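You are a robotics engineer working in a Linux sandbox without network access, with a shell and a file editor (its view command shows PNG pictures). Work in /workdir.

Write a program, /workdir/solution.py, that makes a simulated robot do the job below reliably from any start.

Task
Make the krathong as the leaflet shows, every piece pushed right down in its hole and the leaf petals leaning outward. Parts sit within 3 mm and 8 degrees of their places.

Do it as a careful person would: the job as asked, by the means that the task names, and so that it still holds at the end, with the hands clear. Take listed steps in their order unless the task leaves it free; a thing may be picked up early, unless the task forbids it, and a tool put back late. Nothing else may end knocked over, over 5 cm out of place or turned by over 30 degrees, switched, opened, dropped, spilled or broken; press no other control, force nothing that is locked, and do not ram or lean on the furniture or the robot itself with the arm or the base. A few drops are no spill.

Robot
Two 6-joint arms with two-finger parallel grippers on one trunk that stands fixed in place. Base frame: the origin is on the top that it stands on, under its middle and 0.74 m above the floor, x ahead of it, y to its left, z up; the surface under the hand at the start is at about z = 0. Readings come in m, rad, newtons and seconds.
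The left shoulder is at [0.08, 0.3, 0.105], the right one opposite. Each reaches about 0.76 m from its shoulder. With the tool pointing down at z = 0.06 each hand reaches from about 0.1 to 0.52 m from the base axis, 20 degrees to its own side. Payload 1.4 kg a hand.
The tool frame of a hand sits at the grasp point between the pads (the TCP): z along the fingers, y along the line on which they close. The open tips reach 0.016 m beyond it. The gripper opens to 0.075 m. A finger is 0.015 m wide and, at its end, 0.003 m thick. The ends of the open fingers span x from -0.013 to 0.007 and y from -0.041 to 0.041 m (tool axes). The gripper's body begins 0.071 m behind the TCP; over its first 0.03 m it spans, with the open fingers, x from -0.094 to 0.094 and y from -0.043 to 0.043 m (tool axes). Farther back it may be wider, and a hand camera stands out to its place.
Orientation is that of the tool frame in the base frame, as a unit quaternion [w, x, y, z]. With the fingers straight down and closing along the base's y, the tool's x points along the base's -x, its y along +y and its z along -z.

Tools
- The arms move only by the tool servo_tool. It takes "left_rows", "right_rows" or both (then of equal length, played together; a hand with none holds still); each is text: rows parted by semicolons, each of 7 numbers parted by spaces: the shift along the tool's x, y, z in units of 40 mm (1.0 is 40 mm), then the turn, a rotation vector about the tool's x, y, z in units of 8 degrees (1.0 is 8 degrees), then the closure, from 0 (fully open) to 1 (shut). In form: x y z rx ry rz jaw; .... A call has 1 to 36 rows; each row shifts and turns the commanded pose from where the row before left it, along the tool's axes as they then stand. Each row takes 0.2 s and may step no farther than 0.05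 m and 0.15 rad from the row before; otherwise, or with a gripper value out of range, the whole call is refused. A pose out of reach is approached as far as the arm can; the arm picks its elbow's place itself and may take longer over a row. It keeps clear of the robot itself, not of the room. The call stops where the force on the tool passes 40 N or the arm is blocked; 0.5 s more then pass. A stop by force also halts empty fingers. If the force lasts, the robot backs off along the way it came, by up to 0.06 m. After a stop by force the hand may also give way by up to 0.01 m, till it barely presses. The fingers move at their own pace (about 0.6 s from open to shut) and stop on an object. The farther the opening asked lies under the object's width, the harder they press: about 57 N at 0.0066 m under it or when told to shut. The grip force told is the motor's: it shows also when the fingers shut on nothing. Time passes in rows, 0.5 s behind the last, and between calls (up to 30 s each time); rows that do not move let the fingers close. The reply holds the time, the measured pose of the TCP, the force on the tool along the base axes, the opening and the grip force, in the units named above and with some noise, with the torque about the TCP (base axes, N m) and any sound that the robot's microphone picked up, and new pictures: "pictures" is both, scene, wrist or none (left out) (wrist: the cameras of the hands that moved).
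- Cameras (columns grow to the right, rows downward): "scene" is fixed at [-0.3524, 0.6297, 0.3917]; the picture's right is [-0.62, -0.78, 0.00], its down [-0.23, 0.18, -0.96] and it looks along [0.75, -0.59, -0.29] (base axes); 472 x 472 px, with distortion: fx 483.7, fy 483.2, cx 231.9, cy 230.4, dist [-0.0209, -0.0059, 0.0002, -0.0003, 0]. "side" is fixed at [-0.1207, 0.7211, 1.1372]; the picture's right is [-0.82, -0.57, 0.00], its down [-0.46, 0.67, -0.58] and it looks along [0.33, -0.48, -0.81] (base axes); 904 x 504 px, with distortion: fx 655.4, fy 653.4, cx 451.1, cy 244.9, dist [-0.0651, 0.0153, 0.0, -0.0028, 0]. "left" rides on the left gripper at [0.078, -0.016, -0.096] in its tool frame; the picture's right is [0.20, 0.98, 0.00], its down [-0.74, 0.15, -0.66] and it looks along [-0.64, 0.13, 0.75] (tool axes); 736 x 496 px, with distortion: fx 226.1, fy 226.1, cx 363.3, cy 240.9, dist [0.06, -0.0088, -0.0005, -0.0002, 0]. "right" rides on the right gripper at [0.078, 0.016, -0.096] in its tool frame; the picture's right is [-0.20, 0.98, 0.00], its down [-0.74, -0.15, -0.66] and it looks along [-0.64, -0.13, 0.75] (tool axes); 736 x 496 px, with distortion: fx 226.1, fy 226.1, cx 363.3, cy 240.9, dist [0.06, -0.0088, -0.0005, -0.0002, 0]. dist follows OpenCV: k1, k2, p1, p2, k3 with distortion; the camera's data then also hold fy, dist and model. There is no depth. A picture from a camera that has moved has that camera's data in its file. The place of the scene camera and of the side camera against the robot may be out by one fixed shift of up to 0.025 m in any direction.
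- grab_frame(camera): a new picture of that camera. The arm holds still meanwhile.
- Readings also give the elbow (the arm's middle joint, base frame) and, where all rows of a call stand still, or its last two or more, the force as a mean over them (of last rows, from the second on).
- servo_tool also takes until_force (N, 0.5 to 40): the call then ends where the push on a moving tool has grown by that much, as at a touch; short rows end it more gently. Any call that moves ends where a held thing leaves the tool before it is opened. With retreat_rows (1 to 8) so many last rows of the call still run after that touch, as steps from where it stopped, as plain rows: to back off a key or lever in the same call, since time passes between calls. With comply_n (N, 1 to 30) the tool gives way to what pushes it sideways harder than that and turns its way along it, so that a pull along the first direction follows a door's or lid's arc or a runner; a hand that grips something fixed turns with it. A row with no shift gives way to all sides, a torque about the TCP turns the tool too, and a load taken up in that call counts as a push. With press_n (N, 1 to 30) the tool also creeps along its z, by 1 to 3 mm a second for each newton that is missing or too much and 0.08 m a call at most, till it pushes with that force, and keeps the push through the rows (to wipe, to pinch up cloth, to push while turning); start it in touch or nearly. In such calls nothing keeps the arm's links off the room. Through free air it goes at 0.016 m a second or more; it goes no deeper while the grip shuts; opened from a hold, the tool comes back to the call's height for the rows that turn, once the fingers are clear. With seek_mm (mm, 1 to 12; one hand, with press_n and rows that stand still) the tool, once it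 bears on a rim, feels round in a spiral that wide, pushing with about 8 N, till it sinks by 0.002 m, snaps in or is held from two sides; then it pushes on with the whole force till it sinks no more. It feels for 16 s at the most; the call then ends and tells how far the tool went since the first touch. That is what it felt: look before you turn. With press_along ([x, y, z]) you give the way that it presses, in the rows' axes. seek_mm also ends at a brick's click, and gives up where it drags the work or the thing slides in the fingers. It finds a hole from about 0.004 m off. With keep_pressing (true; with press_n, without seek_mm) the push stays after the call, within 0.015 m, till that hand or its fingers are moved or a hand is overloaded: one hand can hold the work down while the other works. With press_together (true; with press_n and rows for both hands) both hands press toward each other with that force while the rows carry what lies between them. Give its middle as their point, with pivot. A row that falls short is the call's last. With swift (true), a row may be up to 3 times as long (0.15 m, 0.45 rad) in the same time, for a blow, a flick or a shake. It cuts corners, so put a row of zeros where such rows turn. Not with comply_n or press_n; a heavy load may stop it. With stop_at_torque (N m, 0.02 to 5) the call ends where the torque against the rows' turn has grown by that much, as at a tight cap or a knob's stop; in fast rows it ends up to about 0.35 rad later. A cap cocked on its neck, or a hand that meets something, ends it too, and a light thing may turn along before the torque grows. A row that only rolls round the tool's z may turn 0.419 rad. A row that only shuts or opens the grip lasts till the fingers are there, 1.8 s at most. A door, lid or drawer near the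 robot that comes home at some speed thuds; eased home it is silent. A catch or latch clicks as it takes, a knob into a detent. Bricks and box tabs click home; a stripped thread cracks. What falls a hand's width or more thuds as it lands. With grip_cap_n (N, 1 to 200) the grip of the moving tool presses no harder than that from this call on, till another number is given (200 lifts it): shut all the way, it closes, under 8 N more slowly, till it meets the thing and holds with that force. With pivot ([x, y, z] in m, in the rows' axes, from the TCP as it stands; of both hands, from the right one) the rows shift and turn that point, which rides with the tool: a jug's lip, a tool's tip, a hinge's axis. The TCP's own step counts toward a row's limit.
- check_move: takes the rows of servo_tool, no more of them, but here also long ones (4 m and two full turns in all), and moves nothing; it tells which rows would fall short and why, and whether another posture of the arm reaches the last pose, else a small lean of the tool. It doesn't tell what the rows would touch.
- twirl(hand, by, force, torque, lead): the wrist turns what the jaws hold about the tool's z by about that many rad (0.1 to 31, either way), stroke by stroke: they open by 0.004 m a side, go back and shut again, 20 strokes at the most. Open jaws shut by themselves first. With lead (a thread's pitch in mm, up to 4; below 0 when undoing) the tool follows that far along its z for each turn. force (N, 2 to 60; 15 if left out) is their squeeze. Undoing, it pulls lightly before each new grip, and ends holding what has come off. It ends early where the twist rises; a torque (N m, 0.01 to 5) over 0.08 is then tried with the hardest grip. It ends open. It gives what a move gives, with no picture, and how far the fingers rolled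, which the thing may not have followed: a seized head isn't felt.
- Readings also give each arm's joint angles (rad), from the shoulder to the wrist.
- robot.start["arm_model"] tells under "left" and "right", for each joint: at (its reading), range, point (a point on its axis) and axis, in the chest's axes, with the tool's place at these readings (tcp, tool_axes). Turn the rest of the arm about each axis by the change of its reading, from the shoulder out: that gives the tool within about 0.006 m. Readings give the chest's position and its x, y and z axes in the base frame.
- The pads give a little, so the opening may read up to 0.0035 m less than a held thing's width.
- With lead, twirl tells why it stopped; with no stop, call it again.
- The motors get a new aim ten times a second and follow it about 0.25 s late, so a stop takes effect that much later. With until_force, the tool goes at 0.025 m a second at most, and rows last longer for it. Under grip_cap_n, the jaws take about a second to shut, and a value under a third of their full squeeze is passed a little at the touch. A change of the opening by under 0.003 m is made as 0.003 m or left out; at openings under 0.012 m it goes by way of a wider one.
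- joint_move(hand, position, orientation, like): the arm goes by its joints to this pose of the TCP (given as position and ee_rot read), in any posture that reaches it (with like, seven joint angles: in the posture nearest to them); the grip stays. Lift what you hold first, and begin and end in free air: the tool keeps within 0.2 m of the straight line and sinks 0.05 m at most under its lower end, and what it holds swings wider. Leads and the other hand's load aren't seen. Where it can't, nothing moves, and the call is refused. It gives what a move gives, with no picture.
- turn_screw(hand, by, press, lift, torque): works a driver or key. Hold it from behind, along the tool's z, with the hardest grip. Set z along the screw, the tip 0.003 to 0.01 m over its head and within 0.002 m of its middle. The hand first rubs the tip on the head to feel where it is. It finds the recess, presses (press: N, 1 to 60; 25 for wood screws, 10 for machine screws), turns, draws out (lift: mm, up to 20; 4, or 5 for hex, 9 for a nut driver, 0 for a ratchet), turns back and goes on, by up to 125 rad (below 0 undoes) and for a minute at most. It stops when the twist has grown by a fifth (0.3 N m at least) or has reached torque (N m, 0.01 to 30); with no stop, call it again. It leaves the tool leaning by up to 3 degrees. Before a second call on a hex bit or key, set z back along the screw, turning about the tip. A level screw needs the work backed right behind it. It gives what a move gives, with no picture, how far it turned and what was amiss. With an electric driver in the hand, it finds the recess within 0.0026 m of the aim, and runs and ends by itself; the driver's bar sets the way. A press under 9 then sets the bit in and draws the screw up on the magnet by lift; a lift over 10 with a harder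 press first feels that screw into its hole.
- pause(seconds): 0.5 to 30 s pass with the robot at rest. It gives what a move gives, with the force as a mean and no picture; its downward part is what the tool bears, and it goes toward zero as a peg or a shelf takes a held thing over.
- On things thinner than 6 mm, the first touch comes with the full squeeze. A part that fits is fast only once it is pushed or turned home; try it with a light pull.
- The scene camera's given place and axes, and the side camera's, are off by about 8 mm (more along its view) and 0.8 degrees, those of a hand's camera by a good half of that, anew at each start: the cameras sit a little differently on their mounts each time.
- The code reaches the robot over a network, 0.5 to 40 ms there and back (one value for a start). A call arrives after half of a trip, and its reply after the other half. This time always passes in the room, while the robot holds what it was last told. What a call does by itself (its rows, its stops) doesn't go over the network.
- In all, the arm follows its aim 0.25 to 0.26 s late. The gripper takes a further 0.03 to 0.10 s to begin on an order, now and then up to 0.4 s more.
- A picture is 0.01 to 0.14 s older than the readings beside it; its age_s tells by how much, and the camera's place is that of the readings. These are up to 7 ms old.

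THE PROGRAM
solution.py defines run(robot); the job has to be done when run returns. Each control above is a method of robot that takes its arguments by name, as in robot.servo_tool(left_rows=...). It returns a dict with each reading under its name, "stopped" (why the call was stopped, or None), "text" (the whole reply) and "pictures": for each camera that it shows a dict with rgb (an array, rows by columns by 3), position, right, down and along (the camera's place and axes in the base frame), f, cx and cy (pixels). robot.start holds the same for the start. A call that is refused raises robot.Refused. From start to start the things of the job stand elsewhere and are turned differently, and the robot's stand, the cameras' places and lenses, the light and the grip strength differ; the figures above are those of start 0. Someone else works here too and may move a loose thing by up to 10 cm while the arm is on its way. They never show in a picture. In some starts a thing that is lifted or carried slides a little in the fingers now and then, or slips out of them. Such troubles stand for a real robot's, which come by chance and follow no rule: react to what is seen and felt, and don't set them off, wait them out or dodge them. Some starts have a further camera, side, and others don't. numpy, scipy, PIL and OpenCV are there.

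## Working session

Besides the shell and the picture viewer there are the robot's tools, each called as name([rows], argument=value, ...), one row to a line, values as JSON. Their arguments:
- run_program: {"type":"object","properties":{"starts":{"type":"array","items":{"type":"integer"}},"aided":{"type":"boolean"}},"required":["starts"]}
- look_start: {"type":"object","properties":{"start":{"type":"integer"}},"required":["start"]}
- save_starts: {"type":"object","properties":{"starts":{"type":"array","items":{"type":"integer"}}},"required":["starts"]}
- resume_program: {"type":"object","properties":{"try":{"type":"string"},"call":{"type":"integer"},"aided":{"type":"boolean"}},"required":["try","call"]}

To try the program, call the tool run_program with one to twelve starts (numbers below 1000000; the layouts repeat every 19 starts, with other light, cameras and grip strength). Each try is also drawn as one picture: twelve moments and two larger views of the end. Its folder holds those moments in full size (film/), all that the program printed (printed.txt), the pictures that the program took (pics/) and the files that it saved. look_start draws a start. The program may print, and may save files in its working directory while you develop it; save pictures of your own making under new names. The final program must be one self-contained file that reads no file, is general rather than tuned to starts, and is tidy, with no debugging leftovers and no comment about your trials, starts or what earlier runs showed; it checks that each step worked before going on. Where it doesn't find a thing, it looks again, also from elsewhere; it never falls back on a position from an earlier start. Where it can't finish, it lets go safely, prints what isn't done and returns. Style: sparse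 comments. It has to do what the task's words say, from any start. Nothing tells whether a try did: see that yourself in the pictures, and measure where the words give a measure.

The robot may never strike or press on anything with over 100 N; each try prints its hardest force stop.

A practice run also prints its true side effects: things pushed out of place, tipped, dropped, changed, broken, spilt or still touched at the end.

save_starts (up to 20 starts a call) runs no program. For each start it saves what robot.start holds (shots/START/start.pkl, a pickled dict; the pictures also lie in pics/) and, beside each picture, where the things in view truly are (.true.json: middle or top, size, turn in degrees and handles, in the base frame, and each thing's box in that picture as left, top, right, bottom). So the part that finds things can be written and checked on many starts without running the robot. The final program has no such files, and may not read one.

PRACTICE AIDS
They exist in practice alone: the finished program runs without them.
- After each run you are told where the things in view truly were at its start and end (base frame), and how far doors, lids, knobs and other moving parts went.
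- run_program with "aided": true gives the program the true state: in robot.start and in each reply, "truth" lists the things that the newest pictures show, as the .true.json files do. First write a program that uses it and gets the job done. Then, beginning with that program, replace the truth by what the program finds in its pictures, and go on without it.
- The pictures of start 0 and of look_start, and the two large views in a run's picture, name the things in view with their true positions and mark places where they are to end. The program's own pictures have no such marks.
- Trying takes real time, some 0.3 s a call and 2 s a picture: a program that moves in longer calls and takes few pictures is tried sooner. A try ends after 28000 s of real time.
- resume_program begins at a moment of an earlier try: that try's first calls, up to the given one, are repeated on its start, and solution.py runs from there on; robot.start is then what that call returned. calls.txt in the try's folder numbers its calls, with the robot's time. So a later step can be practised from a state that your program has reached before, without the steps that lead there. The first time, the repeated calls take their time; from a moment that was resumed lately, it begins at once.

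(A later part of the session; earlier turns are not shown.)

```bash
cd /workdir && ls && wc -l prog/*.py
```

```text
build
dev
mk.sh
pics
prog
prog_ctx10
prog_ctx5
prog_ctx7
prog_ctx8
runs
shots
solution.py
src
start0
tmp
   175 prog/a_kin.py
   348 prog/b_fit.py
   137 prog/c_model.py
   362 prog/d_rig.py
   172 prog/e_see.py
   222 prog/f_find.py
   240 prog/g_scout.py
   421 prog/h_plan.py
   355 prog/i_work.py
   118 prog/j_job.py
  2550 total
```

```bash
cd /workdir && cat prog/i_work.py
```

```text
# ---------------------------------------------------------------- taking and setting pieces

JAW_STIFFNESS = 5.3 / MM
STEADY = 0.4 * MM, 0.08 * DEG
CREEP, JOLT = (0.1 * MM, 0.3 * DEG), ((0.6 * MM, 0.2 * MM, 0.6 * MM), (0.5 * DEG, 1.5 * DEG, 0.5 * DEG))
SLIP = (3 * MM, MM, 3 * MM), (3 * DEG, 10 * DEG, 3 * DEG)
# How a held piece may have moved: along its axis in mm, and about the line between the fingers in degrees.
SLIPS = [(0, 0), (4, 0), (-5, 0), (0, 12), (0, -12), (8, 0), (4, 20), (4, -20), (-10, 0), (0, 30), (0, -30),
         (0, 50), (0, -50), (0, 75), (0, -75)]


def off_place(kind, T):
    """How far, and by what angle, a piece is from its place, given its pose in the hole's frame."""
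    return norm(T[:3, 3]), norm(rotvec(T)) if kind == 'petal' else np.arccos(min(T[2, 2], 1))


def in_place(kind, T):
    far, wide = off_place(kind, T)
    return far < (3.3 if kind == 'marigold' else 2.6) * MM and wide < 7.5 * DEG


def tip_doubt(piece):
    """By how much, and in which level direction, the place of a fitted piece's tip is least sure."""
    J = piece.T[:2, :3] @ np.hstack([np.eye(3), np.cross(np.eye(3), TIP).T])
    variances, ways = np.linalg.eigh(J @ piece.node.cover @ J.T)
    return np.sqrt(variances[1]), np.r_[ways[:, 1], 0]


class Worker(Planner):
    """Handles one piece at a time, and checks each step in the pictures."""

    def __init__(self, robot):
        super().__init__(robot)
        self.stale, self.attempt = False, None

    def fix(self, arms, pieces, holders=()):
        """Takes pictures, and fits the hands' poses and these pieces to them."""
        views = [self.look(arm) for arm in arms]
        for view in views:
            if view.arm.held:
                view.arm.held.node.parent = view.node
        others = self.things() + [arm.held for arm in arms if arm.held]
        matches = fit(views, self.pin(holders, STEADY) + pieces, others, (6, 3, 2, 1.5))
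        if holders and self.gone(matches, holders[0]):
            self.stale = True
            raise Setback('the base or a rack has been moved')
        for view in views:
            view.arm.drift = view.node.T @ inv(view.arm.tool()) @ view.arm.drift
        for piece in pieces:
            piece.quality = quality(matches, piece) - max(0.4 - tint_share(views, piece), 0) * (piece.kind != 'incense')
        return SimpleNamespace(views=views, matches=matches, others=others)

    def holders_near(self, spot):
        ranked = sorted((holder.distance(spot[None])[0], k) for k, holder in enumerate(self.holders()))
        return [self.holders()[k] for far, k in ranked if far < 0.12]

    def withdraw(self, arm, far=HOVER):
        """Moves the hand out of a tight place by the clearest straight way."""
        T = arm.tool()
        mix = np.linspace(0, 1, 5)[:, None]
        ways = mix * EZ - (1 - mix) * T[:3, 2]
        ways = unit(np.vstack([ways, np.repeat(ways, 8, 0) + RNG.normal(0, 0.3, (40, 3))]))
        q = arm.joints(shifted(T, far * np.array([0.1, 0.25, 0.5, 1])[:, None, None] * ways).reshape(-1, 4, 4))
        other = self.other(arm)
        things = self.obstacles() + [self.as_obstacle(other, margin=0)]
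        room = self.room(arm, np.nan_to_num(q).clip(Q_LOW, Q_HIGH), arm.width, things, self.load(arm), True)
        cost = np.log1p(np.exp(-room.clip(-5 * MM) / (2 * MM)).sum(1)) + 10 * (-slack(q)).clip(0) + 9 * (slack(q) < -0.14)
        cost = cost.reshape(4, -1).sum(0) + 0.5 * (np.arange(len(ways)) > 4)
        self.slide(arm, shifted(T, far * ways[np.argmin(cost)]), 5 * MM)

    def refit(self, arm, piece):
        """Looks at a loose piece from where the hand is."""
        piece.node.loosen(((2 * MM, 2 * MM, 0.4 * MM), (1.5 * DEG, 1.5 * DEG, 4 * DEG)))
        T, known = piece.T, piece.quality
        seen = self.fix([arm], [piece], self.holders_near(T[:3, 3]))
        if piece.quality < SURE[piece.kind] - 0.17:
            piece.node.reset(T)
            whole = len(piece.shape.outline(apply(inv(T), seen.views[0].eye()))[0])
            piece.quality = known * (agreement(seen.matches, piece)[1] < 0.3 * whole)
            if not piece.quality:
                raise Setback('the %s is not where it was' % piece.kind)
        piece.quality = max(piece.quality, known)

    def hold(self, arm, kind, T):
        """Notes a piece as held about like this."""
        arm.held = Piece(kind, T, ((2 * MM, 0.7 * MM, 2 * MM), (4 * DEG, 8 * DEG, 4 * DEG)))
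        arm.held.shape = piece_shape(kind, 1.0 if kind in STICKS else round(np.clip(arm.width / GRIPS[kind].width, 0.7, 1), 2))
        arm.held.node.cover = np.linalg.inv(arm.held.node.info)

    def close(self, arm, piece):
        """Shuts the fingers on a piece; tells whether they have it."""
        kind, grip = piece.kind, GRIPS[piece.kind]
        T = aligned(kind, inv(squared(kind, inv(piece.T) @ arm.tool())))
        for _ in range(3):
            self.grip(arm, 0, grip_cap_n=grip.force)
            arm.read(self.robot.pause(seconds=0.5))
            squeeze = arm.squeeze
            if kind not in STICKS:
                # An order this near to the jaws' own aim leaves them as they are, so they don't bite again.
                self.grip(arm, arm.width - arm.squeeze / JAW_STIFFNESS + 1.4 * MM)
            if arm.width < 0.55 * grip.width:
                return False
            if min(squeeze, arm.squeeze) > 0.7 or arm.width < 0.88 * grip.width:
                break
        self.hold(arm, kind, T)
        return True

    def release(self, arm):
        """Opens the fingers; the piece is noted where they had it."""
        piece = Piece(arm.held.kind, arm.tool() @ arm.held.node.T, (2 * MM, 4 * DEG))
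        piece.quality, arm.held = 0, None
        self.loose.append(piece)
        self.grip(arm, GRIPS[piece.kind].slack, grip_cap_n=200)
        return piece

    def buried(self, piece):
        """Whether a pose puts the piece's tip into the base where there is no hole."""
        tip = apply(inv(self.base.T) @ piece.T, TIP)
        return (self.base.shape.distance(tip[None])[0] < -1.5 * MM
                and min(norm((tip - T[:3, 3])[:2]) for _, T in HOLES) > 3 * MM)

    def check_hold(self, arm, arms, holders=(), touched=False):
        """Finds how the piece sits in the fingers; it may have slid, or swung about the line between them."""
        piece = arm.held
        piece.node.loosen(JOLT if touched else CREEP)
        before = piece.node.T
        seen = self.fix(arms, [piece], holders)

        def finding(matches, doubt, fits):
            return evidence(matches, piece, doubt + 0.2 * self.buried(piece)), piece.node.T, piece.node.cover, fits

        found = [finding(seen.matches, 0, piece.quality)]
        for slide, angle in SLIPS:
            if max(found, key=lambda each: each[0])[3] > SURE[piece.kind] + 0.08 and not (touched and len(found) < 3):
                break
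            piece.node.reset(swung(piece.kind, before, angle * DEG, False) @ pose(p=slide * MM * EZ), SLIP)
            matches = fit(seen.views, [piece], seen.others, (8, 5, 3, 2, 1.5), [view.node for view in seen.views])
            found.append(finding(matches, 0.06 + abs(angle) / 800, quality(matches, piece)))
        _, piece.node.T, piece.node.cover, piece.quality = max(found, key=lambda each: each[0])
        pinched = in_pads(apply(piece.node.T, GRIPS[piece.kind].line)).max() > -2 * MM
        blind = piece.quality < SURE[piece.kind] - 0.17
        if arm.width < 0.55 * GRIPS[piece.kind].width or arm.squeeze < 0.6 and (blind or not pinched):
            self.release(arm)
            raise Setback('the %s has left the fingers' % piece.kind)
        return seen

    def pick(self, plan):
        arm, piece, kind, grip = plan.arm, plan.piece, plan.piece.kind, GRIPS[plan.piece.kind]
        arm.asked, self.attempt = plan.width, piece.T @ plan.G
        self.travel(arm, arm.joints(backed(self.attempt, HOVER)), make_way=True)
        self.refit(arm, piece)
        plan = self.plan_pick(piece, arm, plan.outlook, 4, plan)
        if plan.risk > HOPELESS + 1:
            raise Setback('no room for the fingers')
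        arm.asked, T = plan.width, piece.T @ plan.G
        centre = apply(piece.T, grip.line.mean(0))
        self.settle(arm, backed(T, 14 * MM), MM, PAD)
        self.refit(arm, piece)
        T = self.attempt = shifted(T, apply(piece.T, grip.line.mean(0)) - centre)
        tips = apply(T, PAD + np.outer([-0.5, 0.5], EY) * (plan.width + 3 * MM))
        low = clearance(tips - MM * EZ, self.holders()).min() < 1.5 * MM
        self.settle(arm, backed(T, 4 * MM), MM, PAD, 0.7)
        self.slide(arm, shifted(T, -MM * low * EZ), 3 * MM, 0.6)
        if kind in FLOWERS and plan.width > grip.width + 12 * MM:
            self.grip(arm, grip.width + 8 * MM)
        standing = self.in_hole(piece)
        if not self.close(arm, piece):
            self.grip(arm, plan.width, grip_cap_n=200)
            piece.quality = 0
            raise Setback('the fingers missed the %s' % kind)
        self.loose.remove(piece)
        if standing:
            self.slide(arm, shifted(T, (DEPTH + 5 * MM) * piece.T[:3, 2]), 3 * MM)
        self.withdraw(arm, 15 * MM if standing else 30 * MM)
        self.check_hold(arm, [arm])

    def shove(self, plan):
        """Pushes a lying piece along, with the fingers astride its end."""
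        arm, piece, centre = plan.arm, plan.piece, plan.piece.centre
        arm.asked, self.attempt = plan.width, plan.path[0]
        self.travel(arm, arm.joints(backed(plan.path[0], HOVER)), make_way=True)
        self.refit(arm, piece)
        path = shifted(plan.path, (piece.centre - centre) * [1, 1, 0])
        self.settle(arm, backed(path[0], 10 * MM), MM, PAD)
        piece.quality = 0
        for k, T in enumerate(path):
            self.slide(arm, T, 4 * MM)
            piece.node.reset(shifted(plan.end, T[:3, 3] - path[-1, :3, 3]) if k else piece.T)
            self.settle(arm, T, 1.3 * MM, PAD, 0.5)
        self.slide(arm, shifted(T, 6 * MM * unit(path[0, :3, 3] - T[:3, 3])))
        self.withdraw(arm)

    def upright(self, arm, plan):
        """Swings the piece in the light grip, by a push of the other hand's shut fingers."""
        helper, kind, goal = self.other(arm), arm.held.kind, lean(arm.held.node.T) - plan.swing

        def path():
            return arm.tool() @ pushing(kind, arm.held.node.T, lean(arm.held.node.T) - goal, plan.R, np.linspace(0, 1, 8))

        self.travel(arm, plan.q, make_way=True)
        self.grip(helper, 0)
        self.travel(helper, helper.joints(path()[0]))
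        self.check_hold(arm, self.arms)
        self.settle(helper, path()[1], MM, NOSE)
        self.check_hold(arm, self.arms)
        stops = path()
        self.slide(helper, stops[2:-2], 2.5 * MM, 0.4)
        self.hold(arm, kind, swung(kind, arm.held.node.T, lean(arm.held.node.T) - goal))
        self.slide(helper, stops[-2:], 5 * MM)
        self.check_hold(arm, self.arms, touched=True)

    def lay_down(self, arm, outlook):
        T = self.plan_rest(arm, outlook)
        if T is None:
            raise Setback('no place to lay the %s down' % arm.held.kind)
        self.travel(arm, arm.joints(backed(T, HOVER)), make_way=True)
        self.settle(arm, shifted(T, 4 * MM * EZ), 1.5 * MM)
        self.slide(arm, T, 2 * MM)
        self.grip(arm, GRIPS[self.release(arm).kind].wide)
        self.withdraw(arm)

    def watch(self, arm, T, hole, unsure):
        """Takes the other hand's camera to where it sees the hole and the piece over it, across the unsure direction."""
        helper, piece = self.other(arm), arm.held
        stands = arm.joints(np.array([T, shifted(T, 30 * MM * EZ), backed(T, HOVER)])).clip(Q_LOW, Q_HIGH)
        points = apply(hole, np.vstack([MOUTHS[piece.kind][::2], along(3 * MM * EZ, 35 * MM * EZ, 4 * MM)]))
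        helper.asked = OPEN
        q = self.viewpoints(helper, hole[:3, 3] + 0.02 * EZ, (0.13, 0.26), (12, 65), 900,
                            [self.as_obstacle(arm, each, GRIPS[piece.kind].wide) for each in stands])
        if not len(q):
            return None
        eyes = (helper.tool(q) @ helper.mount())[:, :3, 3]
        seen = self.in_sight(helper, q, points, 40)
        hiding = [*arm.blockers(), *self.seated.values()]
        hiding += [Thing(piece.shape.solids[-1], arm.tool() @ piece.node.T)] * (piece.kind in FLOWERS)
        for eye, row in zip(eyes, seen):
            for thing in hiding:
                row &= ~thing.crossed(eye, points, MM)
        rays = hole[:3, 3] - eyes
        worth = (seen.mean(1) + 0.05) * (0.15 + np.abs(np.cross(unit(rays), unsure)[:, 2])) / norm(rays)
        if piece.kind == 'petal':
            worth *= 0.2 + np.minimum(np.abs(unit(rays) @ hole[:3, 1]) / 0.45, 1)
        for k in np.argsort(-worth)[:4]:
            path = self.route(helper, q[k], self.obstacles(), 60)
            if path is not None:
                return self.run_through(helper, path)
        return None

    def locate(self, arm, T, hole):
        """Looks from new sides till the place of the held piece's tip is sure."""
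        for _ in range(3):
            self.watch(arm, T, hole, tip_doubt(arm.held)[1])
            self.check_hold(arm, self.arms, [self.base])
            if tip_doubt(arm.held)[0] < 0.25 * MM and arm.held.quality > 0.5:
                break

    def seat(self, piece, k):
        self.loose.remove(piece)
        piece.node, piece.quality, self.seated[k] = Node(HOLES[k][1], parent=self.base.node), 1.0, piece
        self.base.shape = base_shape(tuple(sorted(self.seated)))

    def suspects(self, views, holes, unseen):
        """Those of the holes whose pieces the pictures show out of place; a hidden piece counts if `unseen`."""
        found = []
        for k in holes:
            piece = self.seated[k]
            piece.node.reset(HOLES[k][1], ((0.6 * MM, 0.6 * MM, 3 * MM), 4 * DEG))
            matches = fit(views, [piece], self.things(), (5, 3, 2, 1.5), [self.base.node] + [view.node for view in views])
            fine = quality(matches, piece) > SURE[piece.kind] - 0.17 and in_place(piece.kind, inv(HOLES[k][1]) @ piece.node.T)
            if not fine and (unseen or agreement(matches, piece)[1] > 30):
                found.append(k)
        return found

    def inspect(self, holes):
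        """Looks at seated pieces from new sides; one that is twice not seen in its place counts as loose again."""
        for first in (True, False):
            if holes:
                points, views = np.vstack([apply(self.hole(k), np.outer([0.01, 0.03], EZ)) for k in holes]), []
                others = [piece for k, piece in self.seated.items() if k not in holes]
                for arm in self.arms:
                    views += self.survey(arm, points, 2 + (len(holes) > 5), (0.17, 0.25), views, others)
                if self.gone(self.align(views), self.base):
                    self.stale = True
                    raise Setback('the base has been moved')
                holes = self.suspects(views, holes, first)
        for k in holes:
            piece = self.seated.pop(k)
            piece.node, piece.quality = Node(piece.T), 0
            self.loose.append(piece)
        self.base.shape = base_shape(tuple(sorted(self.seated)))

    def set_in(self, arm, k, spin):
        """Feels the held piece's tip into a hole, takes it right down and lets go."""
        piece, kind, aside = arm.held, arm.held.kind, np.zeros(3)

        def goal(height):
            return shifted(self.hole(k) @ spin @ inv(piece.node.T), height * EZ)

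        def tip():
            return apply(piece.T, TIP) - self.hole(k)[:3, 3]

        def lowest():
            for height in MM * np.array([-2, 0, 3, 6]):
                if np.isfinite(self.rate(arm, goal(height), GRIPS[kind].slack, self.obstacles(), DEPTH * EZ, HOPELESS + 2)):
                    return height
            raise Setback('the %s has turned in the fingers' % kind)

        self.attempt = goal(0)
        self.travel(arm, arm.joints(goal(DEPTH + 12 * MM)), make_way=True)
        self.check_hold(arm, [arm], [self.base])
        for attempt in range(9):
            if attempt % 3 == 0:
                self.locate(arm, goal(0), self.hole(k))
            for _ in range(3):
                lowest()
                self.settle(arm, goal(DEPTH + 5 * MM), 0.8 * MM, apply(piece.node.T, TIP))
                read = apply(arm.tool() @ piece.node.T, TIP)
                self.check_hold(arm, self.arms, [self.base])
                if norm(apply(piece.T, TIP) - read) < 1.5 * MM:
                    break
            self.settle(arm, shifted(goal(DEPTH + 1.8 * MM), aside), 0.45 * MM, apply(piece.node.T, TIP), 0.6)
            self.slide(arm, shifted(goal(DEPTH - 5 * MM), aside), 0.5 * MM, 0.5)
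            self.check_hold(arm, self.arms, [self.base], True)
            if tip()[2] < -2.5 * MM and norm(tip()[:2]) < 2.5 * MM:
                break
            aside = ((-0.35 * tip()).clip(-MM, MM) + RNG.normal(0, 0.12 * MM * min(attempt + 1, 4), 3)) * [1, 1, 0]
            self.slide(arm, shifted(arm.tool(), 10 * MM * EZ), 3 * MM)
            self.check_hold(arm, self.arms, [self.base], True)
        else:
            raise Setback('the %s did not go in' % kind)
        for _ in range(2):
            low = lowest()
            self.slide(arm, goal(low), 0.9 * MM, 0.4)
            self.check_hold(arm, self.arms, [self.base], True)
            if tip()[2] + DEPTH < max(low, 0) + 3 * MM:
                break
        self.seat(self.release(arm), k)
        self.withdraw(arm)
        self.inspect(self.suspects(self.fix(self.arms, [], [self.base]).views, [k], True))

    def carry_on(self, arm):
        """Sets the held piece, uprighting it first where that helps; else lays it down for a better grasp."""
        outlook = self.outlook(arm.held.kind)
        for attempt in range(4):
            plan = self.plan_setting(arm, outlook, arm.held.node.T[None])[0]
            swing = attempt < 3 and plan.cost > outlook.demand.min() + 2.5 and self.plan_upright(arm, outlook, plan.cost)
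            if not swing:
                break
            self.upright(arm, swing)
        if np.isfinite(plan.cost):
            self.set_in(arm, plan.hole, plan.spin)
        else:
            self.lay_down(arm, outlook)
```

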